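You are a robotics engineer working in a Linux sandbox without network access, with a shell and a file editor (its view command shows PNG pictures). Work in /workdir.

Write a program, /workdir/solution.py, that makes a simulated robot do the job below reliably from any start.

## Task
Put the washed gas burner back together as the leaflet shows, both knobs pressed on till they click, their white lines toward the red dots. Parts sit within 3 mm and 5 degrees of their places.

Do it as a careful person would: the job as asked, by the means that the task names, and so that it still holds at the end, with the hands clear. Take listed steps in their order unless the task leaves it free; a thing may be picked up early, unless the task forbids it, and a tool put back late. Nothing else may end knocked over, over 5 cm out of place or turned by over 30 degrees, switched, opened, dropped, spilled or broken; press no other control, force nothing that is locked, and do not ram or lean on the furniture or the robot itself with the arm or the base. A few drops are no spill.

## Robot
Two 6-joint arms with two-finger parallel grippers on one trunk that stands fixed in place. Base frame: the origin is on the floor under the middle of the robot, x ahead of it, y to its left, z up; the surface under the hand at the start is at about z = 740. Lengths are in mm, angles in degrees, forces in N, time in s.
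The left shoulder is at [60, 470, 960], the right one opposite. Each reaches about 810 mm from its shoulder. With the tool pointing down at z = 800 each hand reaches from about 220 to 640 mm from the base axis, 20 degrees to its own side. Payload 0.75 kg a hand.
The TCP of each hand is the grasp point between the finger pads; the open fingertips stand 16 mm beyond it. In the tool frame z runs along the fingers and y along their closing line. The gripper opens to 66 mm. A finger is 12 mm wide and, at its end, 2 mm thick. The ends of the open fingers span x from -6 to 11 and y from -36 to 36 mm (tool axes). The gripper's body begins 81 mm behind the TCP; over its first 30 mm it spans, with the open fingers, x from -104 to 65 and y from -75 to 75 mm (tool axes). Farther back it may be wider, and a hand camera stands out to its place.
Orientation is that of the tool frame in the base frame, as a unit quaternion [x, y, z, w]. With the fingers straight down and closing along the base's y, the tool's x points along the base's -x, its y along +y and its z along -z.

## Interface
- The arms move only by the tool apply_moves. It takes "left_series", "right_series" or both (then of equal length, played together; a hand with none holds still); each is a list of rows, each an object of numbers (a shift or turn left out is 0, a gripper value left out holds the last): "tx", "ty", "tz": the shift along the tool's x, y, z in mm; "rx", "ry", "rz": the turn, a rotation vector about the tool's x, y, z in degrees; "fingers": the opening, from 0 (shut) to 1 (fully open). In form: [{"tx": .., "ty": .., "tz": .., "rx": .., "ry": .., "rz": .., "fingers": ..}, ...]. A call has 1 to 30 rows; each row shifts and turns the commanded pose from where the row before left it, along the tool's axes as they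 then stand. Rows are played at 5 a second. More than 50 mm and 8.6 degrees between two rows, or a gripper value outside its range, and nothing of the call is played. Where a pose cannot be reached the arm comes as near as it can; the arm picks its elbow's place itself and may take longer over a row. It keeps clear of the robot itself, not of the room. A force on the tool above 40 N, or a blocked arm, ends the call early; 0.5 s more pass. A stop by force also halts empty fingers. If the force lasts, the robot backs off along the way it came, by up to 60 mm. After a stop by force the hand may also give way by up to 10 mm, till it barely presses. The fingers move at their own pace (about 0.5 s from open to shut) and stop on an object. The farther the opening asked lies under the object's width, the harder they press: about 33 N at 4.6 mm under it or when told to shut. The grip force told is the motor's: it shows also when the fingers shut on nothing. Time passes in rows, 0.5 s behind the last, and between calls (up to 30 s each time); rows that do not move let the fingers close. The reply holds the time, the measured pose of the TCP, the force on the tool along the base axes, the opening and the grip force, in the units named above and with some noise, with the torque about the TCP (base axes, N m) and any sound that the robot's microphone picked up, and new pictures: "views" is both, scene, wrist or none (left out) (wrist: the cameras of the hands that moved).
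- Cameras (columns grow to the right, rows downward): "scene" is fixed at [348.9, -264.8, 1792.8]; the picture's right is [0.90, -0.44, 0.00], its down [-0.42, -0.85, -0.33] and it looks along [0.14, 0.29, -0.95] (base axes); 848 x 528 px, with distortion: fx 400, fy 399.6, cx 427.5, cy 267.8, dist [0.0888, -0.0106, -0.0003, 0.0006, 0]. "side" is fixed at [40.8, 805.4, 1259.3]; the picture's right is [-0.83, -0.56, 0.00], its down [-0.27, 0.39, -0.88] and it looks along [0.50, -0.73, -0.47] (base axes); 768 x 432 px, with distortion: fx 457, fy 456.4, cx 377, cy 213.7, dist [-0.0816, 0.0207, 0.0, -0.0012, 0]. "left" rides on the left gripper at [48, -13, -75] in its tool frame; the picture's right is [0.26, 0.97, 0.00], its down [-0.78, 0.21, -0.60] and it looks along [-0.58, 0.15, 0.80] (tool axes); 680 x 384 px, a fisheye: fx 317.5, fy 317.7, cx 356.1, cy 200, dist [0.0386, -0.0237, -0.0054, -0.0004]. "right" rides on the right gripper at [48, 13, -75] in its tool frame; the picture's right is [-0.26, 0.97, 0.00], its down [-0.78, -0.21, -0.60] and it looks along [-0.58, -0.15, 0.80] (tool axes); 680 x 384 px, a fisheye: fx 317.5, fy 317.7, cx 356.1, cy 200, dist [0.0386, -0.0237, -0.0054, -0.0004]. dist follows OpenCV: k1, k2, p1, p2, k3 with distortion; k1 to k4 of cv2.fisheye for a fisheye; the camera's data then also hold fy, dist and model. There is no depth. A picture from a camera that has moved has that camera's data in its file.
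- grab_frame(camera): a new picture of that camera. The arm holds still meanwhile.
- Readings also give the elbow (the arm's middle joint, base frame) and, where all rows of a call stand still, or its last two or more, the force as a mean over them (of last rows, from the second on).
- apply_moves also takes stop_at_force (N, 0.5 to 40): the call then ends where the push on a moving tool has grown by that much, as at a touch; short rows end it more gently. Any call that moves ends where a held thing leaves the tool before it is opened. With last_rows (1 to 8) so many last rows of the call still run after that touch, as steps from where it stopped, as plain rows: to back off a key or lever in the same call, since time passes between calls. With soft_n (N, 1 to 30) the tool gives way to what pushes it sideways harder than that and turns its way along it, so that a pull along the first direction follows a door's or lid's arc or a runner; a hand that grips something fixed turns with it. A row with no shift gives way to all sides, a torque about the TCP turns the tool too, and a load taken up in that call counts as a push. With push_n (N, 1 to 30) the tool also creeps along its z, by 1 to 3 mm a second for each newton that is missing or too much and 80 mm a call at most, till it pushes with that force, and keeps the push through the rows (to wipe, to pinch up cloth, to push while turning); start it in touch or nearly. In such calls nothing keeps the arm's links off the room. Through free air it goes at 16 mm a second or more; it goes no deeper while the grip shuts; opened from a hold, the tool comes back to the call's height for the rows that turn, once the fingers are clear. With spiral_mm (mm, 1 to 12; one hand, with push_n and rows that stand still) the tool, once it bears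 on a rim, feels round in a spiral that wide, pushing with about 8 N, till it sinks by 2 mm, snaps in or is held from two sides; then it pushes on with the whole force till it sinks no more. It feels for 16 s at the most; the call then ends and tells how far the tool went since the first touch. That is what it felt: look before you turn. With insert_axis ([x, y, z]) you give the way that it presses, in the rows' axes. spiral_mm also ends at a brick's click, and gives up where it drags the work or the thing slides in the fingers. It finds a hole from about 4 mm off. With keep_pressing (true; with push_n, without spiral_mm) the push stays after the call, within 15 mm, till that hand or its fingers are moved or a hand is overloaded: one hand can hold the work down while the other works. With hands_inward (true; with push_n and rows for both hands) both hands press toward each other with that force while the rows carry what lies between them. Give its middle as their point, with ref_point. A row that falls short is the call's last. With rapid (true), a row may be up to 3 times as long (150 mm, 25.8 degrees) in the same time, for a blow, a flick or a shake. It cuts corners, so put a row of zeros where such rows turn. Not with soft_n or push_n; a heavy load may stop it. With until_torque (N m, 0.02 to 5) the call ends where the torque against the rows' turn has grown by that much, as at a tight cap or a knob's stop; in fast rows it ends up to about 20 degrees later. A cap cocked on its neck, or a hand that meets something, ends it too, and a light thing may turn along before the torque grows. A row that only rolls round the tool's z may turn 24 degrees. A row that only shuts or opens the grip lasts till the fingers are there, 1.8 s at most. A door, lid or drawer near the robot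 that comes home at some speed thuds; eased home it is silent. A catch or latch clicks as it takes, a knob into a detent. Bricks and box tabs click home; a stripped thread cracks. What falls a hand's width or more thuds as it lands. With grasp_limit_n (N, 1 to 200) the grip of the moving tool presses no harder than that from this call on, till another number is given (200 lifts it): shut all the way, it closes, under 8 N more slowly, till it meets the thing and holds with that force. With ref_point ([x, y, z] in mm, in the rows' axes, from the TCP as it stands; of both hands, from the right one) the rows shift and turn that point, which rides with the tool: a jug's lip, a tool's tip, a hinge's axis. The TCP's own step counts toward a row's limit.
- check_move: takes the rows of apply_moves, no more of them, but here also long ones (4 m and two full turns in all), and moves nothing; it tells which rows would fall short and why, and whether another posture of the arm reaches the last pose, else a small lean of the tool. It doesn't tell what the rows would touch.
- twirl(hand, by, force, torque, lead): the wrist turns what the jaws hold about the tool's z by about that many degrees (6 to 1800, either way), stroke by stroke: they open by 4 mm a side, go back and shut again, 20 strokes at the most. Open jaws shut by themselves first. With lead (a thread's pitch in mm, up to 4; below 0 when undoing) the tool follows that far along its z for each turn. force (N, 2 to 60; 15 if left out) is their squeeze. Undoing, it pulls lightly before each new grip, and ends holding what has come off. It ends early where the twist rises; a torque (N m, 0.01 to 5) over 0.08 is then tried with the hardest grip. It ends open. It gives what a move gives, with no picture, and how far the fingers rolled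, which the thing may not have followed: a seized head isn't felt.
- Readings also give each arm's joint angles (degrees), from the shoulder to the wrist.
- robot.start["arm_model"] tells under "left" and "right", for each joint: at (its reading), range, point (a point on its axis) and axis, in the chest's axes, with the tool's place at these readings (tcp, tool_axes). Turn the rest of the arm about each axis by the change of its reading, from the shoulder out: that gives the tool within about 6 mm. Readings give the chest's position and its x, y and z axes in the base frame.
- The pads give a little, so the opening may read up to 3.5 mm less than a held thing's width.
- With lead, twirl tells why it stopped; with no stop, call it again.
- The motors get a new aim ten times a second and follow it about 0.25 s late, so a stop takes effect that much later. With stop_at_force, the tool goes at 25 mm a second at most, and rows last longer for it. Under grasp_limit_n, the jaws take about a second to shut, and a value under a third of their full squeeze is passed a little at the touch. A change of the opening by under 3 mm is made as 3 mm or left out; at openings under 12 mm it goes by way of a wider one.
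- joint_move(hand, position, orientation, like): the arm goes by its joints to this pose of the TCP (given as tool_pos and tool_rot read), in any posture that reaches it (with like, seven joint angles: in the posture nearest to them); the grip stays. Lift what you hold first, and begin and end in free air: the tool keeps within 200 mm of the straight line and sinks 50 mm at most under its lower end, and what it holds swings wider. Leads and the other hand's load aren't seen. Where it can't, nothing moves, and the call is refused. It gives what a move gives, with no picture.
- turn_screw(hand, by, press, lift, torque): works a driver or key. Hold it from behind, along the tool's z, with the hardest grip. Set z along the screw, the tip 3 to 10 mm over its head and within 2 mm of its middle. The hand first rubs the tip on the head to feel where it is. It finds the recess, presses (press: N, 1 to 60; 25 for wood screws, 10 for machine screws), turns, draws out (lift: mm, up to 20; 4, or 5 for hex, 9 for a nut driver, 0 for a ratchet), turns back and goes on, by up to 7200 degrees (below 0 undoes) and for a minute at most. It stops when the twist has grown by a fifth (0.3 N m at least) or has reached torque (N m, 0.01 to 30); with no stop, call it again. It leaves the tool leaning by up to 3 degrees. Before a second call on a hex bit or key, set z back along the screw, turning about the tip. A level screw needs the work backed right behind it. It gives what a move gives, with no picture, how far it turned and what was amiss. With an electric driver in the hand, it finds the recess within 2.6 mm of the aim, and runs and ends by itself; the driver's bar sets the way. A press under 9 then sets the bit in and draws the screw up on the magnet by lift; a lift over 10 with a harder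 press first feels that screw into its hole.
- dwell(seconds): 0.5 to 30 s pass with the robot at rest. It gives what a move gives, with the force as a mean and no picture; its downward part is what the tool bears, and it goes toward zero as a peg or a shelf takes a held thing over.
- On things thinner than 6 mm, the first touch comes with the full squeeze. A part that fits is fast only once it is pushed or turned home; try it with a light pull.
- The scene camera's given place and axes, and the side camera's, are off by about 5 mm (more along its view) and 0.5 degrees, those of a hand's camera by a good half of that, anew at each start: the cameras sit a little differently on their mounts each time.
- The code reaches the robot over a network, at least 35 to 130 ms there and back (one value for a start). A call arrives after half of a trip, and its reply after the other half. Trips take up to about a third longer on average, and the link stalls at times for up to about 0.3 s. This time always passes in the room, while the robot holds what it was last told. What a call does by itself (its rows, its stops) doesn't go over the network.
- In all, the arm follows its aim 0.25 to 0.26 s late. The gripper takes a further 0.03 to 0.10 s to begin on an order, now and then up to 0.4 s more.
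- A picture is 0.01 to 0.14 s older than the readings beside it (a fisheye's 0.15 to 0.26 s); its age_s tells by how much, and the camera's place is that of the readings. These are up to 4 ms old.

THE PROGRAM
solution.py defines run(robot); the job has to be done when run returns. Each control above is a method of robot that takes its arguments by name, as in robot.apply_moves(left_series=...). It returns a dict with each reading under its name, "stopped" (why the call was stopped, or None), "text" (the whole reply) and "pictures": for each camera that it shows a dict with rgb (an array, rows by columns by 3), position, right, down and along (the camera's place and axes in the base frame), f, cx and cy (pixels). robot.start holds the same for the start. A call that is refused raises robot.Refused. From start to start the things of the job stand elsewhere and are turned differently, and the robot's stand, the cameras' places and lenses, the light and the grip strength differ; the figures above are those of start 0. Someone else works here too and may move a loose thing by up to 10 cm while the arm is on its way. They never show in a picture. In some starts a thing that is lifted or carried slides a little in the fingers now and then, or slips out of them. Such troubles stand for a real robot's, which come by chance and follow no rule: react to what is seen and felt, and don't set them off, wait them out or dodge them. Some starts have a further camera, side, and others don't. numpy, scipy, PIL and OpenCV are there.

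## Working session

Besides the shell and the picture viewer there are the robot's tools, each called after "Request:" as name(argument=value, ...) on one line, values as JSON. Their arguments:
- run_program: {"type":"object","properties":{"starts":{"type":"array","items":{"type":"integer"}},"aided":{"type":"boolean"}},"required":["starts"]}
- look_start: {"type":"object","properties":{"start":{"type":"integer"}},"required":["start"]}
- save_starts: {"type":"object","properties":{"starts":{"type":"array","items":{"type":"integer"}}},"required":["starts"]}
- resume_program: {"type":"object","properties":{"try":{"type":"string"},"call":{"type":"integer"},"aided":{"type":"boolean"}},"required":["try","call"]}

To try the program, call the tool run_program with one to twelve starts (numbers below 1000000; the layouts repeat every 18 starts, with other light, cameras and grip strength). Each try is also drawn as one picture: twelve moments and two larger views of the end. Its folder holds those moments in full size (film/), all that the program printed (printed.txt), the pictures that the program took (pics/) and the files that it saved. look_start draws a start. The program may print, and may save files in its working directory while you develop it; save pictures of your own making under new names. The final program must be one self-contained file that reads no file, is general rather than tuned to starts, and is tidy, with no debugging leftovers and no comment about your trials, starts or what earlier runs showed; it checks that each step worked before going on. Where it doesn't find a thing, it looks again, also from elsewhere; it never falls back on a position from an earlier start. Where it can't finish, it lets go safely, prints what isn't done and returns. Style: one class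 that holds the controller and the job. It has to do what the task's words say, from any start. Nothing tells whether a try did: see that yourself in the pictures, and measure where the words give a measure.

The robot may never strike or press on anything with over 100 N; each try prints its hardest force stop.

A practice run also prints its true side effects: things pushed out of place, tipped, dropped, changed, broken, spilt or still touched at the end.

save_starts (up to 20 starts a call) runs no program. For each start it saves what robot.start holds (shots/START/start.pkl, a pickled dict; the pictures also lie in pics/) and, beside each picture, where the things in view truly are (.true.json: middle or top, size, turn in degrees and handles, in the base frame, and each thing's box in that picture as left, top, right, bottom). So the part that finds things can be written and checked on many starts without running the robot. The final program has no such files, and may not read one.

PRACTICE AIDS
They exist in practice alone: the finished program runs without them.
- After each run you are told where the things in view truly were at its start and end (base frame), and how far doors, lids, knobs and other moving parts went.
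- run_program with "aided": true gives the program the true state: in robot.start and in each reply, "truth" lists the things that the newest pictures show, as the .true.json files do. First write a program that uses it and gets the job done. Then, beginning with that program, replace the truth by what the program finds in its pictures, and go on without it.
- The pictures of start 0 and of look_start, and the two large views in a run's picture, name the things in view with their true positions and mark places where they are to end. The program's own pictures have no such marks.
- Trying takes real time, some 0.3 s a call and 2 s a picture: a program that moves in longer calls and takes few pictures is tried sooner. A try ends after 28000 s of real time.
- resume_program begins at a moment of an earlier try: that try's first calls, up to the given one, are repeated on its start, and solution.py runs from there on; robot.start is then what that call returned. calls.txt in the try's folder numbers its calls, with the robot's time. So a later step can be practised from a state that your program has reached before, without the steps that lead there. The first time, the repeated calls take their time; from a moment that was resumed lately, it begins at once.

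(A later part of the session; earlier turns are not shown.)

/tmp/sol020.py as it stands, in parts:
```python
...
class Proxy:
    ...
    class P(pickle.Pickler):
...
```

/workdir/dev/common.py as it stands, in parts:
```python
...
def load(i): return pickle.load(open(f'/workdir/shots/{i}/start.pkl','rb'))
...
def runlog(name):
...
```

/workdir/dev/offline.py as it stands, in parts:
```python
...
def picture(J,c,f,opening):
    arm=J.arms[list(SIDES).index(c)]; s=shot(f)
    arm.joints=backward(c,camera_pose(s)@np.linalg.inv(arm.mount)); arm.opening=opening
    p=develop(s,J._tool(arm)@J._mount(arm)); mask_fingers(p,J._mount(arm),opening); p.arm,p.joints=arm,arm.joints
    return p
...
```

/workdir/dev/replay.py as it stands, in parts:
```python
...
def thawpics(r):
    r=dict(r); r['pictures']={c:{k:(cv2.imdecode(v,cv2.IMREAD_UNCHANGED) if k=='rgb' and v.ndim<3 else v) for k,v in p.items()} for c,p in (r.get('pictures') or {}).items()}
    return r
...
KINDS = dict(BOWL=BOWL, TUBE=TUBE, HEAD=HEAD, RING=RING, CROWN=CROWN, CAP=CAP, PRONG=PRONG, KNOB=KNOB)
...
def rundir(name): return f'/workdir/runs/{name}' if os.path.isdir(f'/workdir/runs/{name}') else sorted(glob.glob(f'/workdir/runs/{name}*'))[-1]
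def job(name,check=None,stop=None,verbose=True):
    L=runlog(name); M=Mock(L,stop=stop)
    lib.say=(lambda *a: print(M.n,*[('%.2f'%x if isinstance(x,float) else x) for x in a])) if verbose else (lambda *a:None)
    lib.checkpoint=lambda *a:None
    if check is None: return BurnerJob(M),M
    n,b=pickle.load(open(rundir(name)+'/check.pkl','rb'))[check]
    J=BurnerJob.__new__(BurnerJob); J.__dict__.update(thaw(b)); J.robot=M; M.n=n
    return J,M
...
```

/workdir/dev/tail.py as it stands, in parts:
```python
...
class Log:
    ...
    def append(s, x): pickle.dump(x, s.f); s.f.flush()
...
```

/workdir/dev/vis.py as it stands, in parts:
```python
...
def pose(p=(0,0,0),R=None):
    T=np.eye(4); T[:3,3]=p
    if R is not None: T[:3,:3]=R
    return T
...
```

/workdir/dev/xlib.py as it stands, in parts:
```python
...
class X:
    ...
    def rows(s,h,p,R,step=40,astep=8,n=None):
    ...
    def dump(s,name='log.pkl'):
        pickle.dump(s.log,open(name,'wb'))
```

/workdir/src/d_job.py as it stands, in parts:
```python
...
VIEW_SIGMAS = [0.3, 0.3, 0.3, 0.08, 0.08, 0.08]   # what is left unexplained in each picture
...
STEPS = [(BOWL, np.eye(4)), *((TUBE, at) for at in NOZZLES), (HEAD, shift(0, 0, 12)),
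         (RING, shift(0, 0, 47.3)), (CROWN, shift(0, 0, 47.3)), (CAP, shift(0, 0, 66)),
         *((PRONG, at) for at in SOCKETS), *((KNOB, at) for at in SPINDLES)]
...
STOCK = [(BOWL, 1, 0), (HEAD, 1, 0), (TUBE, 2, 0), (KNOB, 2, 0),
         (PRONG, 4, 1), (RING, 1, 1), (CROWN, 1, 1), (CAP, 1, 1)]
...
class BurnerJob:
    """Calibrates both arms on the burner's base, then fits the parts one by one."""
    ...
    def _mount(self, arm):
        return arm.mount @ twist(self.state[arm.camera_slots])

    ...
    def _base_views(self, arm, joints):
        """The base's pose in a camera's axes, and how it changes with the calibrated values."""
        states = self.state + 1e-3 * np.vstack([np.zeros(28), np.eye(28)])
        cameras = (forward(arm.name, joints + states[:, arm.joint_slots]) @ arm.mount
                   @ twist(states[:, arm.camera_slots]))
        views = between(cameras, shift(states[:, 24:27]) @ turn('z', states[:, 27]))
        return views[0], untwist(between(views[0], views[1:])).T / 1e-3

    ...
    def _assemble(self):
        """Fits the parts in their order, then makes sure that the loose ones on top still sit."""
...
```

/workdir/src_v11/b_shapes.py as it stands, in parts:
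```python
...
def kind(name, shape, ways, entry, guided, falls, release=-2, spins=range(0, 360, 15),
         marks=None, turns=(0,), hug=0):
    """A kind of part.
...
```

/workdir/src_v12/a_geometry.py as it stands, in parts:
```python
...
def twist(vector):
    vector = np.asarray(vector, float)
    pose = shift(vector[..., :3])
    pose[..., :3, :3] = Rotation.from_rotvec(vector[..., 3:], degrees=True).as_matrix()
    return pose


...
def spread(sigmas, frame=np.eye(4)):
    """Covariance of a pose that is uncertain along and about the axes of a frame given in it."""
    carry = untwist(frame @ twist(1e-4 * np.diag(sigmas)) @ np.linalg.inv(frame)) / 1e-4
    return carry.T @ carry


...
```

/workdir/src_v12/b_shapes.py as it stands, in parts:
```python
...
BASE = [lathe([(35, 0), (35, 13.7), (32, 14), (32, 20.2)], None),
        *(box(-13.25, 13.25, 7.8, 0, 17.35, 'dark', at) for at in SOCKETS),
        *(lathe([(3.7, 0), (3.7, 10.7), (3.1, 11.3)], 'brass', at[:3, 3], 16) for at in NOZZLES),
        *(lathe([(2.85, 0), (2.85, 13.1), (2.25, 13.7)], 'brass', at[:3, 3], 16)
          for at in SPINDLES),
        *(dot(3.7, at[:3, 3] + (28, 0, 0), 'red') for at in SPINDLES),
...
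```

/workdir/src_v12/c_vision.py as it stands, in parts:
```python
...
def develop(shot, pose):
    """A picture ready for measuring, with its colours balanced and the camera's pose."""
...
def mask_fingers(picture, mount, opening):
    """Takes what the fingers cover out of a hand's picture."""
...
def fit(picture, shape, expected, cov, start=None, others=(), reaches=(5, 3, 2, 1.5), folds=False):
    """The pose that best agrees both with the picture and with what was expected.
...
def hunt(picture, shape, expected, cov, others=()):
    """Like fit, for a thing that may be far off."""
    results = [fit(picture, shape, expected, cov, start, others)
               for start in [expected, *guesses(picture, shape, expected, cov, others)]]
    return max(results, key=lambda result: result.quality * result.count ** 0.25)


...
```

```bash
cd /workdir; cat src/c_vision.py
```

```text
# ----------------------------------------------------------------------------------------- vision

BLUR = 0.4         # pixels by which all edges of a thing may seem to lie too far in or out
ROUGHNESS = 0.25   # mm by which a shape may differ from its thing; nearby, that is many pixels


def camera_pose(shot):
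    pose = shift(shot['position'])
    left, _, right = np.linalg.svd(np.array([shot['right'], shot['down'], shot['along']]).T)
    pose[:3, :3] = left @ right
    return pose


def develop(shot, pose):
    """A picture ready for measuring, with its colours balanced and the camera's pose."""
    rgb = shot['rgb'].astype(np.float32)
    plain = rgb[(rgb.min(2) > 25) & (rgb.max(2) < 245)][::7]
    rgb /= np.median(plain / plain.mean(1, keepdims=True), 0)
    rgb = cv2.GaussianBlur(rgb, (0, 0), 0.6)
    free = np.zeros(rgb.shape[:2], np.uint8)
    free[4:-4, 4:-4] = 1
    fisheye = shot.get('model') == 'fisheye'
    if fisheye:
        rows, columns = np.indices(free.shape)
        free[np.hypot(columns - shot['cx'], rows - shot['cy']) > shot['f']] = 0
    return Record(rgb=rgb, tones=tones(rgb), free=free, pose=pose, fisheye=fisheye,
                  focal=np.array([shot['f'], shot.get('fy', shot['f'])]),
                  centre=np.array([shot['cx'], shot['cy']]),
                  bend=[float(k) for k in shot.get('dist', np.zeros(5))])


def tones(rgb):
    """For each look, a measure that is high on things of that look."""
    red, green, blue = np.moveaxis(rgb, -1, 0)
    total = np.maximum(red + green + blue, 0) + 45
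    brass = 3 * (0.6 * red + 0.4 * green - blue) / total
    dark = -np.log(total + 30) - np.minimum(brass, 0.35)
    steel = -3 * np.minimum(brass, 0.4)
    return dict(dark=dark, white=-dark, brass=brass, steel=steel, cream=-0.7 * steel - 0.7 * dark,
                red=4 * (red - green) / total)


def project(picture, points):
    """The pixels of points that are given in the camera's axes."""
    x, y, z = np.moveaxis(points, -1, 0)
    k = picture.bend
    if picture.fisheye:
        radius = np.sqrt(x * x + y * y) + 1e-9
        angle = np.arctan2(radius, z)
        s = angle * angle
        scale = angle * (1 + s * (k[0] + s * (k[1] + s * (k[2] + s * k[3])))) / radius
        u, v = x * scale, y * scale
    else:
        z = np.maximum(z, 1)
        x, y = x / z, y / z
        s = np.minimum(x * x + y * y, 2.5)
        scale = 1 + s * (k[0] + s * (k[1] + s * k[4]))
        u = x * scale + 2 * k[2] * x * y + k[3] * (s + 2 * x * x)
        v = y * scale + 2 * k[3] * x * y + k[2] * (s + 2 * y * y)
    return np.stack([u, v], -1) * picture.focal + picture.centre


def pixel(image, uv):
    column, row = np.moveaxis((uv + 0.5).astype(np.int32), -1, 0)
    return image[np.clip(row, 0, image.shape[0] - 1), np.clip(column, 0, image.shape[1] - 1)]


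def mask_fingers(picture, mount, opening):
    """Takes what the fingers cover out of a hand's picture."""
    covered = np.zeros_like(picture.free)
    levels = np.union1d(FINGER[:, 0], np.arange(-70, 16, 14))
    sections = np.array([np.interp(levels, FINGER[:, 0], column) for column in FINGER.T]).T
    for side, k, part in product((1, -1), range(len(levels) - 1), range(4)):
        corners = [(x, side * (opening / 2 + y0 + (y1 - y0) * share / 4), z)
                   for z, x0, x1, y0, y1 in sections[k:k + 2]
                   for x, share in product((x0, x1), (part, part + 1))]
        uv = project(picture, apply(np.linalg.inv(mount), np.array(corners)))
        cv2.fillConvexPoly(covered, cv2.convexHull(np.round(uv).astype(np.int32)), 1)
    picture.free[cv2.dilate(covered, np.ones((7, 7), np.uint8)) > 0] = 0


def without(picture, points):
    """A copy of a picture with that taken out which these closely set points cover."""
    local, free = apply(np.linalg.inv(picture.pose), points), picture.free.copy()
    local = local[local[:, 2] > 20]
    radii = 3.5 * picture.focal[0] / np.linalg.norm(local, axis=1) + 1.5
    for (u, v), radius in zip(project(picture, local), radii):
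        cv2.circle(free, (round(u), round(v)), int(radius), 0, -1)
    return Record(**{**vars(picture), 'free': free})


def hides(mesh, eye, points, slack=0.0):
    """Which of the points the mesh hides from the eye."""
    corners, rays = mesh.points - eye, points - eye
    centre = corners.mean(0)
    radius = np.linalg.norm(corners - centre, axis=1).max()
    near = np.linalg.norm(np.cross(unit(rays), centre), axis=1) < radius
    if near.any():
        depth = np.sum(mesh.normals * corners[mesh.quads[:, 0]], 1)
        quads, rays = corners[mesh.quads[depth < 0]], rays[near]
        walls = np.cross(quads, np.roll(quads, -1, 1))
        hit = rays @ mesh.normals[depth < 0].T < depth[depth < 0] - slack
        for k in range(4):
            hit &= rays @ walls[:, k].T <= 0
        near[near] = hit.any(1)
    return near


def outline(picture, shape, pose, spacing=3.0, others=(), folds=False):
    """Points on the outline of a shape at a pose, with the way outward at each of them.

    The others are pairs of a shape and its pose. Points that they hide are left out, and so are
    those that have something of the same look behind them. From close by, a dark thing's gloss
    also shows its folds, the sharp edges within its outline.
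    """
    eye, step = between(pose, picture.pose)[:3, 3], spacing / picture.focal[0]
    found = []
    for index, mesh in enumerate(shape):
        if mesh.look:
            front = np.sum(mesh.normals * (eye - mesh.points[mesh.quads[:, 0]]), 1) > 0
            fronts = front[mesh.edges[:, 2:]].sum(1)
            shown = (fronts == 1) | (fronts == 2) & mesh.sharp & (folds and mesh.look == 'dark')
            edges, looks = mesh.edges[shown], np.where(fronts[shown] == 1, mesh.look, 'fold')
            a, b = mesh.points[np.where(front[edges[:, 2:3]], edges[:, :2], edges[:, 1::-1]).T]
            lengths = np.linalg.norm(unit(a - eye) - unit(b - eye), axis=1)
            ends = np.cumsum(lengths)
            along = np.arange(step / 2, lengths.sum(), step)
            k = np.minimum(np.searchsorted(ends, along), len(ends) - 1)
            points = b[k] + (a - b)[k] * ((ends[k] - along) / lengths[k])[:, None]
            outward = unit(np.cross((b - a)[k], eye - points))
            found.append((points, outward, np.full(len(k), index), looks[k]))
    points, outward, meshes, looks = map(np.concatenate, zip(*found))
    grain = (np.linalg.norm(points - eye, axis=1) * (looks != 'fold'))[:, None] / picture.focal[0]
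    keep = np.ones(len(points), bool)
    for things, at, margins in [(shape, pose, (1.2,)), *((*other, (1.2, 5)) for other in others)]:
        into = between(at, pose)
        own_eye = apply(into, eye[None])[0]
        for mesh, margin in product(things, margins):
            alike = (looks == mesh.look)[:, None]
            if margin < 2 or alike.any():
                rays = apply(into, points + outward * grain * margin) - own_eye
                keep &= ~hides(mesh, own_eye, own_eye + rays * np.where(alike, 3, 1), 0.3)
    return subset(Record(points=points, outward=outward, meshes=meshes, looks=looks), keep)


def subset(samples, keep):
    return Record(**{name: values[keep] for name, values in vars(samples).items()})


def contrast(picture, samples, poses, probe):
    """How each outline point stands out at each of many poses, from -1 to 1; NaN where unseen."""
    views = between(picture.pose, poses)
    inner, outer = (project(picture, apply(views, samples.points + way * samples.outward))
                    for way in (-probe, probe))
    result = np.zeros(inner.shape[:2], np.float32)
    for look in set(samples.looks):
        own, tone = samples.looks == look, picture.tones[look]
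        result[:, own] = pixel(tone, inner[:, own]) - pixel(tone, outer[:, own])
    seen = pixel(picture.free, inner) & pixel(picture.free, outer)
    return np.where(seen, np.clip(result / 0.35, -1, 1), np.nan)


def agreement(contrasts):
    """The mean contrast of an outline, lowered where much of it is unseen."""
    seen = np.isfinite(contrasts).sum(1)
    return np.nansum(contrasts, 1) / (0.7 * seen + 0.3 * contrasts.shape[1] + 1e-9)


def nearest_edges(picture, uv, normals, looks, reach):
    """For each normal: at how many pixels its best edge lies, how steep and how apt it is."""
    offsets = np.arange(-reach - 3, reach + 3.01, 0.25)
    lines = (uv[:, None] + normals[:, None] * offsets[:, None]).astype(np.float32)
    across = (normals[:, None, ::-1] * (0.8, -0.8)).astype(np.float32)
    rgb = sum(cv2.remap(picture.rgb, lines + k * across, None, cv2.INTER_CUBIC)
              for k in (-1, 0, 1)) / 3
    tone, offsets = tones(rgb), offsets[10:-10]

    def at(values, k):
        return values[:, 10 + k:values.shape[1] - 10 + k]

    def drop(look):
        return at(tone[look], -5) - at(tone[look], 5)

    slope = np.linalg.norm(at(rgb, -3) - at(rgb, 3), axis=2)
    slope /= 0.577 * rgb.sum(2).mean(1, keepdims=True) + 25
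    behind, inside = at(tone['brass'], 7), np.maximum(at(tone['brass'], -5), at(tone['brass'], -10))
    gates = dict(dark=0.25 + 0.75 * ramp(drop('dark'), -0.03, 0.08),
                 brass=ramp(behind, 0.65, 0.35) * (0.3 + 0.7 * ramp(inside - behind, 0, 0.2)),
                 red=ramp(drop('red'), 0, 0.16), white=ramp(drop('white'), 0, 0.2),
                 cream=0.1 + 0.9 * ramp(drop('cream') + drop('white'), -0.05, 0.15),
                 steel=0.5 + 0.5 * ramp(drop('steel'), -0.06, 0.18), fold=0.6)
    gate = sum(values * (looks == look)[:, None] for look, values in gates.items())
    merit = np.sqrt(np.minimum(slope, 0.35)) * gate * np.exp(-0.5 * (offsets / reach) ** 2)
    merit = merit[:, 1:-1] * (slope[:, 1:-1] >= slope[:, :-2]) * (slope[:, 1:-1] > slope[:, 2:])
    i, j = np.arange(len(uv)), merit.argmax(1) + 1
    before, peak, after = slope[i, j - 1], slope[i, j], slope[i, j + 1]
    fine = np.clip(0.5 * (before - after) / (before - 2 * peak + after - 1e-9), -1, 1)
    return offsets[j] + 0.25 * fine, peak * (merit.max(1) > 0), gate[i, j]


def flow(picture, pose, points):
    """The pixels of a thing's points, and how they move with each component of a twist."""
    poses = between(picture.pose, pose) @ twist(1e-2 * np.vstack([np.zeros(6), np.eye(6)]))
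    uv = project(picture, apply(poses, points))
    return uv[0], np.moveaxis(uv[1:] - uv[0], 0, -1) / 1e-2


def fit(picture, shape, expected, cov, start=None, others=(), reaches=(5, 3, 2, 1.5), folds=False):
    """The pose that best agrees both with the picture and with what was expected.

    Blur may swell or shrink the whole outline, so that counts for nothing. The quality is the
    share of the visible outline that lies on an edge.
    """
    pose, prior = expected if start is None else start, np.linalg.inv(cov)
    for reach in reaches:
        samples = outline(picture, shape, pose, 3, others, folds)
        uv, motion = flow(picture, pose, samples.points)
        keep = pixel(picture.free, uv) > 0
        if keep.sum() < 8:
            return Record(pose=expected, cov=cov, quality=0.0, support=0.0, count=0)
        samples, uv, motion = subset(samples, keep), uv[keep], motion[keep]
        sight = samples.points - between(pose, picture.pose)[:3, 3]
        tangents = unit((motion[..., :3] @ np.cross(sight, samples.outward)[..., None])[..., 0])
        normals = tangents[:, ::-1] * (1, -1)
        rates = (normals[:, None] @ motion)[:, 0]
        way = np.sign(np.sum(rates[:, :3] * samples.outward, 1))[:, None]
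        coarse = np.hypot(1, ROUGHNESS * picture.focal[0] / np.linalg.norm(sight, axis=1))[:, None]
        normals, rates = normals * way * coarse, rates * way / coarse
        offsets, slopes, suits = nearest_edges(picture, uv, normals, samples.looks, reach)
        misses, away, strength = offsets, untwist(between(expected, pose)), slopes * suits
        for _ in range(6):
            weights = ramp(strength, 0.03, 0.15) / (1 + (misses / (0.3 * reach)) ** 2) ** 2
            swell = weights / (weights.sum() + BLUR ** -2)
            weighted = (rates - swell @ rates) * weights[:, None]
            info = weighted.T @ rates
            step = np.linalg.solve(info + prior, weighted.T @ offsets - prior @ away)
            misses = offsets - rates @ step
            misses -= swell @ misses
        pose = pose @ twist(step)
    good = (np.abs(misses) < 1) & (strength > 0.05)
    return Record(pose=pose, cov=np.linalg.inv(info + prior), quality=good.mean(), count=len(good),
                  support=np.mean((np.abs(misses) < 1) & (slopes > 0.05)),
                  uv=uv + normals * (rates @ step)[:, None], good=good,  #D
                  info=info, pull=rates.T @ (weights * misses))


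def match_marks(picture, shape, expected, cov, start, others=()):
    """Moves a pose so that each separate mark of the shape lands on its match nearby."""
    pose, prior = start, np.linalg.inv(cov)
    for span in (14, 7):
        samples = outline(picture, shape, pose, 2, others)
        uv, motion = flow(picture, pose, samples.points)
        normals = 1.5 * unit((motion[..., :3] @ samples.outward[..., None])[..., 0])
        moves = np.array(list(product(range(-span, span + 1), repeat=2)))
        marks = []
        for mesh in set(samples.meshes):
            own = (samples.meshes == mesh) & (pixel(picture.free, uv) > 0)
            if own.sum() >= 8 and np.linalg.norm(normals[own].mean(0)) < 0.5:
                tone, moved = picture.tones[shape[mesh].look], uv[own] + moves[:, None]
                steps = pixel(tone, moved - normals[own]) - pixel(tone, moved + normals[own])
                merit = np.clip(steps, -0.3, 0.3).mean(1)
                if merit.max() > 0.08:
                    marks.append(np.r_[samples.points[own].mean(0), moves[merit.argmax()]])
        if len(marks) < 2:
            break
        centres, moves = np.hsplit(np.array(marks), [3])
        seen = flow(picture, pose, centres)[0] + moves
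        for scale in (10, 8, 6, 4, 3, 2, 2):
            uv, motion = flow(picture, pose, centres)
            rates = motion.reshape(-1, 6)
            weights = np.repeat(1 / (1 + np.sum((seen - uv) ** 2, 1) / scale ** 2), 2)
            away = untwist(between(expected, pose))
            pull = rates.T @ (weights * (seen - uv).ravel()) - prior @ away
            pose = pose @ twist(np.linalg.solve(rates.T @ (rates * weights[:, None]) + prior, pull))
    return pose


def scan(picture, shape, stances, centre, extent, step, count=4):
    """The best places for a shape within a rectangle, as pairs of agreement and pose.

    A stance is the shape's pose at x = y = 0, which gives its height and how it is turned.
    """
    axes = (np.arange(c - e, c + e + 1, step) for c, e in zip(centre, extent))
    spots = np.stack(np.meshgrid(*axes, [stances[0][2, 3]]), -1).reshape(-1, 3)
    uv = project(picture, apply(np.linalg.inv(picture.pose), spots))
    spots = spots[np.all((uv > -30) & (uv < np.array(picture.free.shape[::-1]) + 30), 1)]
    cells = np.round(unit(spots - picture.pose[:3, 3]) / 0.2) @ (1, 100, 0)
    size = np.ptp(np.vstack([mesh.points for mesh in shape]), axis=0).max()
    found = []
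    for cell, stance in product(np.unique(cells), stances):
        poses = shift(spots[cells == cell] * (1, 1, 0)) @ stance
        typical = shift(*spots[cells == cell].mean(0)[:2], 0) @ stance
        grain = np.linalg.norm((typical - picture.pose)[:3, 3]) / picture.focal[0]
        samples = outline(picture, shape, typical, max(1.5, size / grain / 80))
        probe = max(0.8 * step, 1.2 * grain)
        for used, kept in ((11, max(40, len(poses) // 12)), (90, 12)):
            some = subset(samples, np.s_[::len(samples.points) // used + 1])
            merit = agreement(contrast(picture, some, poses, probe))
            best = np.argsort(-merit)[:kept]
            poses = poses[best]
        found += zip(merit[best], poses)
    places = []
    for merit, pose in sorted(found, key=lambda place: -place[0])[:400]:
        if all(np.linalg.norm((pose - other)[:2, 3]) > 0.4 * size for _, other in places):
            places.append((merit, pose))
    return places[:count]


def best_place(picture, shape, stances, centre, extent, step):
    """The best place of a scan; a rectangle that is out of view gives its middle, with no merit."""
    places = scan(picture, shape, stances, centre, extent, step, 1)
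    return places[0] if places else (0.0, shift(*centre, 0) @ stances[len(stances) // 2])


def guesses(picture, shape, expected, cov, others=()):
    """The three of many poses drawn by cov at which a shape stands out best in the picture."""
    random = np.random.default_rng(0)
    draws = random.multivariate_normal(np.zeros(6), cov, 3000)
    samples = outline(picture, shape, expected, 2, others)
    samples = subset(samples, np.s_[::len(samples.points) // 150 + 1])
    size = np.ptp(shape[0].points, axis=0).max()
    for share, kept in ((0.35, 60), (0.15, 60), (0, 3)):
        contrasts = contrast(picture, samples, expected @ twist(draws), 0.5 + share * size / 8)
        draws = draws[np.argsort(-agreement(contrasts))[:kept]]
        if share:
            scatter = random.multivariate_normal(np.zeros(6), cov, 25 * kept)
            draws = np.repeat(draws, 25, 0) + share * scatter
    return expected @ twist(draws)


def hunt(picture, shape, expected, cov, others=()):
    """Like fit, for a thing that may be far off."""
    results = [fit(picture, shape, expected, cov, start, others)
               for start in [expected, *guesses(picture, shape, expected, cov, others)]]
    return max(results, key=lambda result: result.quality * result.count ** 0.25)


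def read_line(picture, pose, others):
    """By how much a knob is turned from a pose, going by its white line; None if none shows."""
    poses = pose @ turn('z', np.arange(0, 360, 2))
    merits = agreement(contrast(picture, outline(picture, KNOB_LINE, pose, 1), poses, 1))
    if merits.max() < 0.5:
        return None
    cov = spread([1, 1, 0.1, 0.1, 0.1, 10])
    line = fit(picture, KNOB_LINE, poses[merits.argmax()], cov, None, others, (3, 2, 1.5))
    return heading(between(pose, line.pose)) if line.quality > 0.5 else None
```

```bash
cd /workdir; cat dev/replay.py dev/offline.py dev/resume.py dev/x dev/build.py; ls runs | tail -40
```

```text
from lib import *
import lib
def rlog(name):
    L=runlog(name)
    return L
def thawpics(r):
    r=dict(r); r['pictures']={c:{k:(cv2.imdecode(v,cv2.IMREAD_UNCHANGED) if k=='rgb' and v.ndim<3 else v) for k,v in p.items()} for c,p in (r.get('pictures') or {}).items()}
    return r
class Done(Exception): pass
class Mock:
    class Refused(Exception): pass
    def __init__(s,L,n=0,stop=None):
        s.L=L; s.n=n; s.start=thawpics(L[0][2]); s.stop=stop or len(L)-1; s.sent=[]
    def __getattr__(s,name):
        def call(**kw):
            if s.n>=s.stop: raise Done('end of log')
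            s.n+=1; n,k,r=s.L[s.n]
            if n!=name: raise Done(f'diverged at {s.n}: {name} vs {n}')
            if 'refused' in r: raise s.Refused(r['refused'])
            return thawpics(r)
        return call
KINDS = dict(BOWL=BOWL, TUBE=TUBE, HEAD=HEAD, RING=RING, CROWN=CROWN, CAP=CAP, PRONG=PRONG, KNOB=KNOB)
def thaw(b):
    import io
    class U(pickle.Unpickler):
        def persistent_load(s, n): return KINDS[n]
    return U(io.BytesIO(b)).load()
def rundir(name): return f'/workdir/runs/{name}' if os.path.isdir(f'/workdir/runs/{name}') else sorted(glob.glob(f'/workdir/runs/{name}*'))[-1]
def job(name,check=None,stop=None,verbose=True):
    L=runlog(name); M=Mock(L,stop=stop)
    lib.say=(lambda *a: print(M.n,*[('%.2f'%x if isinstance(x,float) else x) for x in a])) if verbose else (lambda *a:None)
    lib.checkpoint=lambda *a:None
    if check is None: return BurnerJob(M),M
    n,b=pickle.load(open(rundir(name)+'/check.pkl','rb'))[check]
    J=BurnerJob.__new__(BurnerJob); J.__dict__.update(thaw(b)); J.robot=M; M.n=n
    return J,M
def commands(L):
    """True commanded joints after each call, from the rows."""
    cmd={h:None for h in SHOULDERS}; out=[]
    rd=lambda r,h: np.array(r[h+'_joint angles'])[[0,1,3,4,5,6]]*JOINT_SIGNS[h]
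    for h in cmd: cmd[h]=forward(h,rd(L[0][2],h))
    for i,(n,k,r) in enumerate(L):
        if 'refused' in r: continue
        if n=='joint_move':
            T=shift(k['position']); T[:3,:3]=Rotation.from_quat(k['orientation']).as_matrix(); cmd[k['hand']]=T
            out.append((i,k['hand'],backward(k['hand'],T)[None],rd(r,k['hand']),r))
        if n=='apply_moves':
            for h in cmd:
                if h+'_series' in k:
                    Q=[backward(h,cmd[h])]
                    for row in k[h+'_series']:
                        cmd[h]=cmd[h]@twist([row.get(a,0) for a in ROW]); Q.append(backward(h,cmd[h]))
                    out.append((i,h,np.array(Q),rd(r,h),r))
    return out
FITS=[]
_fit=lib.fit
def spy(M):
    def f(picture,shape,expected,cov,start=None,others=(),reaches=(5,3,2,1.5),**k):
        r=_fit(picture,shape,expected,cov,start,others,reaches,**k); FITS.append((M.n,picture,shape,expected,r)); return r
    lib.fit=f
def sheet(calls,z=1,crop=None,cols=2,name='f',gamma=0.7,expected=True):
    ims=[]
    for n in calls:
        F=[f for f in FITS if f[0]==n]
        if not F: continue
        im=show(F[0][1],[f[4] for f in F],z,gamma)
        if expected:
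            for f in F: overlay(im,f[1],f[2],f[3],z,(255,255,0))
        if crop: im=im[crop[1]*z:crop[3]*z,crop[0]*z:crop[2]*z].copy()
        cv2.putText(im,str(n),(4,14),0,0.5,(255,255,255),1); ims.append(im)
    save(name,tile(ims,cols))
def resumed(name,stop=None,verbose=True):
    """Job as it stood at the start of a resumed try."""
    import re,base64,zlib
    src=open(rundir(name)+'/solution.py').read(); L=runlog(name)
    m=re.search(r"b64decode\(b'([^']*)'",src)
    if not m:
        J,M=job(name,stop=stop,verbose=verbose); spy(M); return J,M
    n=int(re.search(r'robot.n = (\d+)',src).group(1)); L=[L[0]]*n+L
    M=Mock(L,n,stop)
    lib.say=(lambda *a: print(M.n,*[('%.2f'%x if isinstance(x,float) else x) for x in a])) if verbose else (lambda *a:None)
    lib.checkpoint=lambda *a:None
    J=BurnerJob.__new__(BurnerJob); J.__dict__.update(thaw(zlib.decompress(base64.b64decode(m.group(1))))); J.robot=M; spy(M)
    return J,M
def play(f,*a):
    try: f(*a)
    except (Done,Setback) as e: print('ended:',repr(e))
def replay_body(run,stop=None):
    import re
    J,M=resumed(run,stop)
    src=open(rundir(run)+'/solution.py').read()
    body=src[src.index('job.robot = robot; robot.n'):].split('\n',1)[1]
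    import textwrap
    g=dict(vars(lib)); g.update(job=J,robot=M,say=lib.say,checkpoint=lambda *a:None)
    play(exec,textwrap.dedent(body),g)
    return J,M
def fromcheck(run,check,stop,verbose=False):
    J,M=job(run,check,stop=stop,verbose=verbose); spy(M)
    play(J._assemble)
    return J,M
HELD=[]
def spy_held():
    orig=BurnerJob._measure_held
    def f(self,arm,picture):
        before=self._tool(arm)@arm.held.grip
        orig(self,arm,picture); HELD.append((self.robot.n,picture,arm.held.kind,before,arm.held.pose.copy(),self._tool(arm),self.base,arm.held.grasp,self._screens(arm.held)))
    BurnerJob._measure_held=f
def heldsheet(calls,z=2,crop=(200,0,540,330),cols=2):
    ims=[]
    for n in calls:
        h=[h for h in HELD if h[0]==n][0]
        im=show(h[1],[],z); overlay(im,h[1],h[2].shape,h[3],z,(255,255,0)); overlay(im,h[1],h[2].shape,h[4],z,(0,255,0)); overlay(im,h[1],BASE,h[6],z,(255,0,0))
        if crop: im=im[crop[1]*z:crop[3]*z,crop[0]*z:crop[2]*z].copy()
        cv2.putText(im,str(n),(4,14),0,0.5,(255,255,255),1); ims.append(im)
    save('f',tile(ims,cols))
def with_drops(run):
    """Makes _pick repeat the harness's deliberate drops of that run."""
    import re
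    marks={int(l.split()[0]) for l in open(rundir(run)+'/notes.txt') if 'TESTDROP' in l}
    orig=getattr(BurnerJob,'_pick0',BurnerJob._pick); BurnerJob._pick0=orig
    def f(self,part,move):
        orig(self,part,move); arm=move.arm
        if arm.held and self.robot.n+1 in marks:
            self._play(arm,[],None,1); arm.command=arm.joints+lags(arm.name,arm.joints)[0]
            arm.held,part.dropped,part.known=None,True,False
            self._play(arm,[],part.hold.width+16,rest=3); part.pose=self._grounded(part.kind,part.pose)
            raise Setback('test drop')
    BurnerJob._pick=f
_fromcheck=fromcheck
def fromcheck(run,check,stop,verbose=False):
    with_drops(run); return _fromcheck(run,check,stop,verbose)
from replay import *
import lib
class R: pass
def shots(run):
    d=rundir(run); out=[]
    for f in sorted(glob.glob(d+'/pics/*.png'),key=lambda f:int(os.path.basename(f).split('_')[0])):
        n,c=os.path.basename(f)[:-4].split('_'); out.append((int(n),c,f))
    return out
def shot(f):
    s=json.load(open(f[:-4]+'.json')); s['rgb']=cv2.imread(f)[...,::-1].copy(); return s
def picture(J,c,f,opening):
    arm=J.arms[list(SIDES).index(c)]; s=shot(f)
    arm.joints=backward(c,camera_pose(s)@np.linalg.inv(arm.mount)); arm.opening=opening
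    p=develop(s,J._tool(arm)@J._mount(arm)); mask_fingers(p,J._mount(arm),opening); p.arm,p.joints=arm,arm.joints
    return p
def calibrated(run,start):
    r=R(); r.start=load(start); J=BurnerJob(r); S=[s for s in shots(run) if s[0]>0]
    sc=shot([s for s in S if s[1]=='scene'][0][2]); pic=develop(sc,camera_pose(sc))
    J._find_base(pic); J._find_fixtures(pic)
    H=[s for s in S if s[1]!='scene']; good={'left':0,'right':0}
    while min(good.values())<7:
        n,c,f=H.pop(0); good[c]+=J._measure_base(picture(J,c,f,66),70 if good[c]<4 else 0) is not None
    return J,H
import sys,pickle,glob,base64,zlib,subprocess
run,name=sys.argv[1],sys.argv[2]
d=sorted(glob.glob(f'/workdir/runs/{run}*'))[-1]
C=pickle.load(open(d+'/check.pkl','rb')); key=int(name) if name.isdigit() else name
n,b=C[key]
body=sys.argv[3] if len(sys.argv)>3 else f'job._assemble(); job._clear_away()'
if body.endswith('.py'): body=open(body).read().replace('\n','\n    ')
code=f'''
def main(robot):
    import base64, zlib
    job = BurnerJob.__new__(BurnerJob)
    job.__dict__.update(thaw(zlib.decompress(base64.b64decode({base64.b64encode(zlib.compress(b))!r}))))
    job.robot = robot; robot.n = {n}
    {body}
'''
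open('/tmp/res.py','w').write(code)
subprocess.run(['python','/workdir/dev/build.py','dev','/tmp/res.py'])
print('resume try',d.split('/')[-1],'call',n)
#!/bin/bash
cd /workdir/dev; { echo "from replay import *"; cat; } > /workdir/dev/_x.py; python _x.py "$@"
import sys,glob,re
mode=sys.argv[1] if len(sys.argv)>1 else 'dev'
parts=[open(f).read().strip('\n') for f in sorted(glob.glob('/workdir/src/[a-e]_*.py'))]
s='\n\n\n'.join(parts)+'\n'
if mode=='final':
    s=''.join(l for l in s.splitlines(True) if not l.rstrip().endswith('#D'))
else:
    s+='\n\n'+open('/workdir/dev/tail.py').read()
    for a in sys.argv[2:]:
        s+='\n'+(open(a).read() if a.endswith('.py') else a)+'\n'
open('/workdir/solution.py','w').write(s)
compile(s,'solution.py','exec'); print(mode,len(s.splitlines()),'lines')
023_start216
023_start217
023_start219
023_start220
023_start222
023_start224
023_start225
023_start227
023_start229
023_start232
029_start1003
029_start1017
029_start1018
029_start1036
029_start1038
029_start1058
029_start1060
029_start1066
029_start1067
029_start224
030_start1003
030_start1036
030_start1100
030_start1104
030_start1107
030_start1115
032_start1115
032_start1118
032_start1125
032_start1132
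033_start2000
033_start2001
033_start2002
033_start2003
033_start2004
033_start2005
033_start2006
033_start2007
033_start2008
033_start2009
```

```bash
cd /workdir; ls runs/033_start2007 runs/030_start1107 runs/032_start1115; cat runs/033_start2007/printed.txt | head -30; cat dev/lib.py | head -40; cat dev/tail.py; cat dev/seated3.py
```

```text
runs/030_start1107:
calls.txt
check.pkl
film
film.png
log.pks
notes.txt
pics
printed.txt
solution.py

runs/032_start1115:
calls.txt
check.pkl
film
film.png
log.pks
notes.txt
pics
printed.txt
solution.py

runs/033_start2007:
calls.txt
film
film.png
pics
printed.txt
solution.py
Not done: the knob does not go in; not fitted: knob.
import sys,pickle,glob,time,json,os
import numpy as np,cv2
from PIL import Image
np.set_printoptions(precision=2,suppress=True,linewidth=190)
say=lambda *a: None
exec(''.join(open(f).read() for f in sorted(glob.glob('/workdir/'+os.environ.get('SRC','src')+'/[a-d]_*.py'))))
from common import load,truth,save,tile,runlog,pics
def reading(L,i):
    while 'left_tool_pos' not in L[i][2]: i-=1
    return L[i][2]
def toolpose(r,h):
    T=shift(r[h+'_tool_pos']); T[:3,:3]=Rotation.from_quat(r[h+'_tool_rot']).as_matrix(); return T
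def show(pic,fits=(),z=1,gamma=0.7,mask=True):
    im=(255*np.clip(pic.rgb/255.,0,1)**gamma).astype(np.uint8)
    if mask: im[cv2.Canny(pic.free*255,50,100)>0]=(0,128,255)
    im=cv2.resize(im,None,fx=z,fy=z,interpolation=cv2.INTER_CUBIC)
    for f in fits:
        if f.count:
            for u,g in zip(f.uv,f.good):
                x,y=np.round((u+0.5)*z-0.5).astype(int); cv2.circle(im,(int(x),int(y)),0 if z<3 else 1,(0,255,0) if g else (255,0,255),-1)
    return im
def overlay(im,pic,shape,pose,z=1,col=(0,255,0)):
    S=outline(pic,shape,pose,2); uv=project(pic,apply(between(pic.pose,pose),S.points))
    for u in uv:
        x,y=np.round((u+0.5)*z-0.5).astype(int); cv2.circle(im,(int(x),int(y)),0,col,-1)
NAMES={'drip bowl':BOWL,'mixer tube':TUBE,'burner head':HEAD,'flame ring':RING,'burner crown':CROWN,'burner cap':CAP,'pan prong':PRONG,'gas knob':KNOB}
def true_things(TH):
    out=[];B=None
    for t in TH:
        n=t['name']
        if n=='boiling ring': B=shift(*t['centre'][:2],PLATE)@turn('z',t['yaw']+90)@shift(19,0,0)
        elif n in NAMES:
            k=NAMES[n]; T=shift(*t['centre'][:2],t['foot_top_z'][0])@turn('z',t['yaw']+(90 if k is KNOB else 0))
            if k is PRONG: T=shift(*t['centre'][:2],744)@turn('z',t['yaw'])@shift(23,0,0)
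            out.append((k,T))
    return B,out
import pickle, time, traceback, os
np.set_printoptions(precision=2, suppress=True, linewidth=200)
NOTES = open('notes.txt', 'w', buffering=1) if os.path.basename(os.getcwd()) != 'workdir' else None
LIMIT = 3500
class Log:
    def __init__(s): s.f = open('log.pks', 'wb')
    def append(s, x): pickle.dump(x, s.f); s.f.flush()
class Proxy:
    def __init__(s, robot):
        s._t = None; s._r = robot; s.start = robot.start; s.Refused = robot.Refused; s.log = Log(); s.n = 0; s.clock = 0
        s._keep('start', None, robot.start)
    def _keep(s, name, kw, r):
        r = dict(r)
        r['pictures'] = {c: {k: (cv2.imencode('.png', v)[1] if k == 'rgb' else v) for k, v in p.items()} for c, p in (r.get('pictures') or {}).items()}
        s.log.append((name, kw, r)); s.clock = r.get('clock', s.clock); s.truth = r.get("truth") if r["pictures"] else getattr(s, "_t", None); s._t = s.truth
    def __getattr__(s, name):
        def call(**kw):
            s.n += 1
            if s.clock > LIMIT: raise TimeoutError('dev limit')
            try:
                r = getattr(s._r, name)(**kw)
            except s.Refused as e:
                s.log.append((name, kw, {'refused': str(e)})); say('REFUSED', name, e); raise
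            s._keep(name, kw, r)
            ex = [l for l in r['text'].split('\n') if l and not l.split(':')[0].startswith(('left_', 'right_', 'left joints allow', 'right joints allow', 'chest', 'clock', 'truth', 'taken', 'stops so far'))]
            if ex: say('   !!', ex)
            return r
        return call
PROXY = None
def say(*a):
    NOTES.write('%4d %5.0f ' % (PROXY.n, PROXY.clock) + ' '.join(('%.2f' % x if isinstance(x, float) else str(x)) for x in a) + '\n')
def checkpoint(job, name):
    d = {k: v for k, v in vars(job).items() if k != 'robot'}; d['pass_tables'] = {}
    CHECK[name] = (PROXY.n, freeze(d)); say('checkpoint', name)
CHECK = {}
KINDS = dict(BOWL=BOWL, TUBE=TUBE, HEAD=HEAD, RING=RING, CROWN=CROWN, CAP=CAP, PRONG=PRONG, KNOB=KNOB)
def freeze(d):
    import io
    class P(pickle.Pickler):
        def persistent_id(s, o):
            for n, k in KINDS.items():
                if o is k: return n
    f = io.BytesIO(); P(f).dump(d); return f.getvalue()
def thaw(b):
    import io
    class U(pickle.Unpickler):
        def persistent_load(s, n): return KINDS[n]
    return U(io.BytesIO(b)).load()
plain_run = run
main = plain_run
def run(robot):
    global PROXY
    PROXY = Proxy(robot)
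    try:
        main(PROXY)
    except Exception:
        say(traceback.format_exc()); print(traceback.format_exc()[-700:])
    finally:
        pickle.dump(CHECK, open('check.pkl', 'wb')); say('cpu', time.process_time())
from replay import *
import sys,re
rows=[]
for run in sys.argv[1:]:
  for d in sorted(glob.glob(f'/workdir/runs/{run}_*')):
    name=d.split('/')[-1]
    try: L=runlog(name)
    except Exception as e: continue
    notes=[l.split(None,2) for l in open(d+'/notes.txt') if re.match(r' *\d+ +\d+ ',l)]
    base=None; T={}
    for n,(f,k,r) in enumerate(L):
        if r.get('pictures') and r.get('truth'):
            T[n]=r['truth']
            for t in r['truth']:
                if t['name']=='boiling ring': base=t
    if base is None: continue
    B=shift(*base['centre'])@turn('z',base['yaw']+90)@shift(19.3,0,19)
    def prongs(n):
        out={}
        for t in T.get(n,[]):
            if t['name']=='pan prong':
                p=apply(np.linalg.inv(B),np.array([t['centre']]))[0]
                for i,S in enumerate(SOCKETS):
                    q=apply(np.linalg.inv(S),p[None])[0]
                    if np.linalg.norm(q-(-24,0,45))<9: out[i]=(q,t['tilt'])
        return out
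    strat=(0,0); mv=None; ins=None; cr=None
    for x in notes:
        n=int(x[0]); s=x[2]
        if s.startswith('STRATEGY'): strat=tuple(float(v) for v in s.split()[1:])
        if s.startswith('MOVE'): mv=s
        if s.startswith('creep'): cr=s
        if s.startswith('inserted') and 'prong' in mv: ins=(n,s,cr)
        if s.startswith('placed') and ins:
            tool=toolpose(L[ins[0]][2],mv.split()[4])
            i=int(np.argmin([np.linalg.norm((B@S)[:2,3]-tool[:2,3]) for S in SOCKETS]))
            a=prongs(ins[0]+1).get(i); b=prongs(n).get(i)
            est=[float(v) for v in re.findall(r'\[([^\]]*)\]',s)[-1].split()]
            g=int(mv.split()[6]); h=PRONG.holds[g]
            if a and b:
                rows.append((strat,name[9:],i,g,h.width,round(float((h.tool@PAD)[2,3])),a[0].round(1).tolist(),a[1],float(ins[2].split()[-1]),b[0].round(1).tolist(),b[1],round(est[0],1),round(est[4],1)))
            ins=None
for r in sorted(rows,key=lambda r:(r[10],r[0]))[:int(os.environ.get('N',200))]: print(*r)
pickle.dump(rows,open('/tmp/prong_rows.pkl','wb'))
```

```bash
cd /workdir; cat dev/common.py | head -40; ls runs | sed 's/_start.*//' | uniq -c; dev/x <<'E'
import re
for d in sorted(glob.glob('/workdir/runs/0[23]*')):
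    name=d.split('/')[-1]
    if not os.path.exists(d+'/log.pks'): continue
    try: L=runlog(name)
    except Exception as e: print(name,'ERR'); continue
    last=None; ev=[]; nn=0
    for n,(f,k,r) in enumerate(L):
        if r.get('pictures') and r.get('truth'):
            for t in r['truth']:
                if t['name']=='boiling ring':
                    nn+=1
                    v=np.array([*t['centre'][:2],t['yaw']])
                    if last is not None and np.abs(v-last).max()>0.35: ev.append((n,(v-last).round(1).tolist()))
                    last=v
    if nn: print(name,len(L),nn,ev)
E
```

```text
import pickle, json, numpy as np, cv2
from PIL import Image
def load(i): return pickle.load(open(f'/workdir/shots/{i}/start.pkl','rb'))
def truth(i,cam='scene'): return json.load(open(f'/workdir/shots/{i}/pics/000_{cam}.true.json'))['things']
def save(name,img): Image.fromarray(np.ascontiguousarray(img).astype(np.uint8)).save(f'/workdir/v/{name}.png')
def tile(ims,cols):
    h=max(i.shape[0] for i in ims); w=max(i.shape[1] for i in ims)
    rows=(len(ims)+cols-1)//cols
    out=np.zeros((rows*h,cols*w,3),np.uint8)
    for k,i in enumerate(ims):
        if i.ndim==2: i=np.dstack([i]*3)
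        out[k//cols*h:k//cols*h+i.shape[0],k%cols*w:k%cols*w+i.shape[1]]=i
    return out
def runlog(name):
    import glob
    d=sorted(glob.glob(f'/workdir/runs/{name}')or glob.glob(f'/workdir/runs/{name}*'))[-1]
    import os
    if os.path.exists(d+'/log.pkl'): return pickle.load(open(d+'/log.pkl','rb'))
    f=open(d+'/log.pks','rb'); L=[]
    try:
        while True: L.append(pickle.load(f))
    except (EOFError,pickle.UnpicklingError): return L
def pics(L):
    out=[]
    for i,(n,k,r) in enumerate(L):
        for c,p in (r.get('pictures') or {}).items(): out.append((i,c,p))
    return out
def camT(p):
    R=np.array([p['right'],p['down'],p['along']],float).T
    u,_,v=np.linalg.svd(R); T=np.eye(4); T[:3,:3]=u@v; T[:3,3]=p['position']; return T
def proj_c(p,X):
    X=np.asarray(X,float); d=p['dist']
    x,y,z=X[...,0],X[...,1],X[...,2]
    if p['model']=='fisheye':
        r=np.hypot(x,y)+1e-9; t=np.arctan2(r,z); t2=t*t
        s=t*(1+t2*(d[0]+t2*(d[1]+t2*(d[2]+t2*d[3]))))/r
        u,v=x*s,y*s
    else:
        x=x/z;y=y/z;r2=x*x+y*y; k=1+r2*(d[0]+r2*(d[1]+r2*d[4]))
        u=x*k+2*d[2]*x*y+d[3]*(r2+2*x*x); v=y*k+d[2]*(r2+2*y*y)+2*d[3]*x*y
      1 002
      2 003
      1 004
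      1 005
      1 006
      1 007
      1 008
      1 009
      1 010
      1 011
      1 012
      1 013
      1 014
      6 015
      1 016
      2 017
      6 018
      8 019
     10 020
     10 021
     10 022
     10 023
     10 029
      6 030
      4 032
     10 033
020_start1 1299 207 []
020_start10 1000 157 []
020_start11 1250 291 []
020_start13 1325 198 []
020_start14 1070 156 []
020_start15 1357 248 []
020_start16 910 146 []
020_start4 804 279 []
020_start6 941 144 [(915, [0.0, -1.0, 0.0])]
020_start8 1437 291 []
021_start180 1105 203 []
021_start182 1018 199 []
021_start183 1048 164 []
021_start184 1475 196 []
021_start185 1538 211 []
021_start187 974 164 []
021_start189 964 158 []
021_start192 826 154 []
021_start195 827 231 []
021_start197 990 159 []
022_start200 1131 190 [(625, [-1.0, 1.0, 1.0])]
022_start201 718 220 []
022_start202 962 160 []
022_start203 898 135 []
022_start204 848 134 []
022_start205 875 140 []
022_start206 914 149 []
022_start207 1068 166 []
022_start208 927 154 []
022_start209 917 174 []
023_start216 389 59 []
023_start217 357 59 []
023_start219 451 63 []
023_start220 405 63 []
023_start222 423 61 []
023_start224 71 31 []
023_start225 352 51 []
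023_start227 366 60 []
023_start229 412 61 []
023_start232 431 64 []
029_start1003 537 87 []
029_start1017 777 116 []
029_start1018 1366 179 []
029_start1036 1054 150 []
029_start1038 781 125 []
029_start1058 773 128 []
029_start1060 766 122 []
029_start1066 792 126 []
029_start1067 882 131 []
029_start224 846 135 []
030_start1003 932 139 []
030_start1036 895 131 []
030_start1100 800 126 []
030_start1104 855 126 [(821, [0.0, -1.0, 0.0])]
030_start1107 803 119 []
030_start1115 1017 164 []
032_start1115 83 31 []
032_start1118 125 53 []
032_start1125 114 47 []
032_start1132 136 56 []
```

```bash
cd /workdir; cat > dev/t_slid_collect.py <<'E'
from replay import *
import lib,copy
OUT=[]
orig=BurnerJob._measure_base
def spyb(self,picture,search=0):
    view, rates = self._base_views(picture.arm, picture.joints)
    noise = spread(VIEW_SIGMAS, np.linalg.inv(view))
    cov = rates @ self.cov @ rates.T + noise
    if not search:
        held=[a.held.kind.name for a in self.arms if a.held]
        OUT.append(dict(n=self.robot.n,done=self.done,held=held,cam=picture.arm.name,pose=picture.pose.copy(),mount=self._mount(picture.arm),opening=picture.arm.opening,base=self.base,cov=cov,
            screens=[(p.kind.name,p.pose.copy(),p.seat is not None) for p in self.parts if p.known]))
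    return orig(self,picture,search)
BurnerJob._measure_base=spyb
for run in sys.argv[1:]:
    C=pickle.load(open(rundir(run)+'/check.pkl','rb')); L=runlog(run); OUT.clear()
    keys=sorted(C,key=lambda k:C[k][0])
    for a,b in zip(keys,keys[1:]+[None]):
        J,M=job(run,a,stop=C[b][0] if b is not None else None,verbose=False)
        for p in J.parts:
            if not hasattr(p,'tray'): p.tray=[s[2] for s in STOCK if s[0] is p.kind][0]
        try: J._assemble()
        except (Done,Setback) as e:
            if 'diverged' in str(e): print(run,a,e)
    print(run,len(OUT)); pickle.dump(OUT,open(f'/tmp/sl_{run}.pkl','wb'))
E
cd dev; (time python t_slid_collect.py 030_start1107 030_start1104 030_start1003) > /tmp/a.log 2>&1 & (time python t_slid_collect.py 030_start1100 030_start1036 030_start1115) > /tmp/b.log 2>&1; wait; cat /tmp/a.log /tmp/b.log
```

```text
030_start1107 47
030_start1104 48
030_start1003 51

real	6m24.169s
user	6m16.408s
sys	0m1.440s
030_start1100 48
030_start1036 52
030_start1115 47

real	6m35.523s
user	6m28.577s
sys	0m1.448s
```

```bash
cd /workdir; cat > dev/t_slid.py <<'E'
from replay import *
import lib
K={k.name:k for k in KINDS.values()}
rng=np.random.default_rng(int(sys.argv[1])); rows=[]
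for run in sys.argv[2:]:
    L=runlog(run)
    for o in pickle.load(open(f'/tmp/sl_{run}.pkl','rb')):
        shot=thawpics(L[o['n']][2])['pictures'][o['cam']]
        pic=develop(shot,o['pose']); mask_fingers(pic,o['mount'],o['opening'])
        def screens(D): return [(K[n].shape[:1],D@p if seated else p) for n,p,seated in o['screens']]
        ref=fit(pic,BASE,o['base'],o['cov'],None,screens(np.eye(4)),(3,2,1.5))
        for size in (0,2.5,6):
            if size==0 and ref.quality>0.6: rows.append((run,o['n'],o['done'],bool(o['held']),0,ref.quality,ref.count,ref.quality,ref.count,0,0,0)); continue
            if size and o['done']<8 and rng.random()<0.6: continue
            a=rng.uniform(0,7); d=np.array([np.cos(a)*size*.7,np.sin(a)*size*.7,0,0,0,rng.normal()*size*.2])
            B=o['base']@twist(d); D=B@np.linalg.inv(o['base']); S=screens(D)
            t=time.time()
            st=fit(pic,BASE,B,o['cov'],None,S,(3,2,1.5))
            h=hunt(pic,BASE,B,o['cov']+spread([4,4,0,0,0,1.5]),S)
            seat=STEPS[min(o['done'],13)-1][1]
            err=lambda P: float(np.linalg.norm(((P@seat)-(ref.pose@seat))[:3,3]))
            rows.append((run,o['n'],o['done'],bool(o['held']),size,st.quality,st.count,h.quality,h.count,err(B),err(st.pose),err(h.pose),time.time()-t))
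pickle.dump(rows,open(f'/tmp/slr_{sys.argv[1]}.pkl','wb'))
E
cd dev; (time python t_slid.py 1 030_start1107 030_start1104 030_start1003) > /tmp/a.log 2>&1 & (time python t_slid.py 2 030_start1100 030_start1036 030_start1115) > /tmp/b.log 2>&1; wait; cat /tmp/a.log /tmp/b.log
```

```text
real	0m55.783s
user	0m54.099s
sys	0m0.588s

real	1m0.944s
user	0m59.924s
sys	0m0.517s
```

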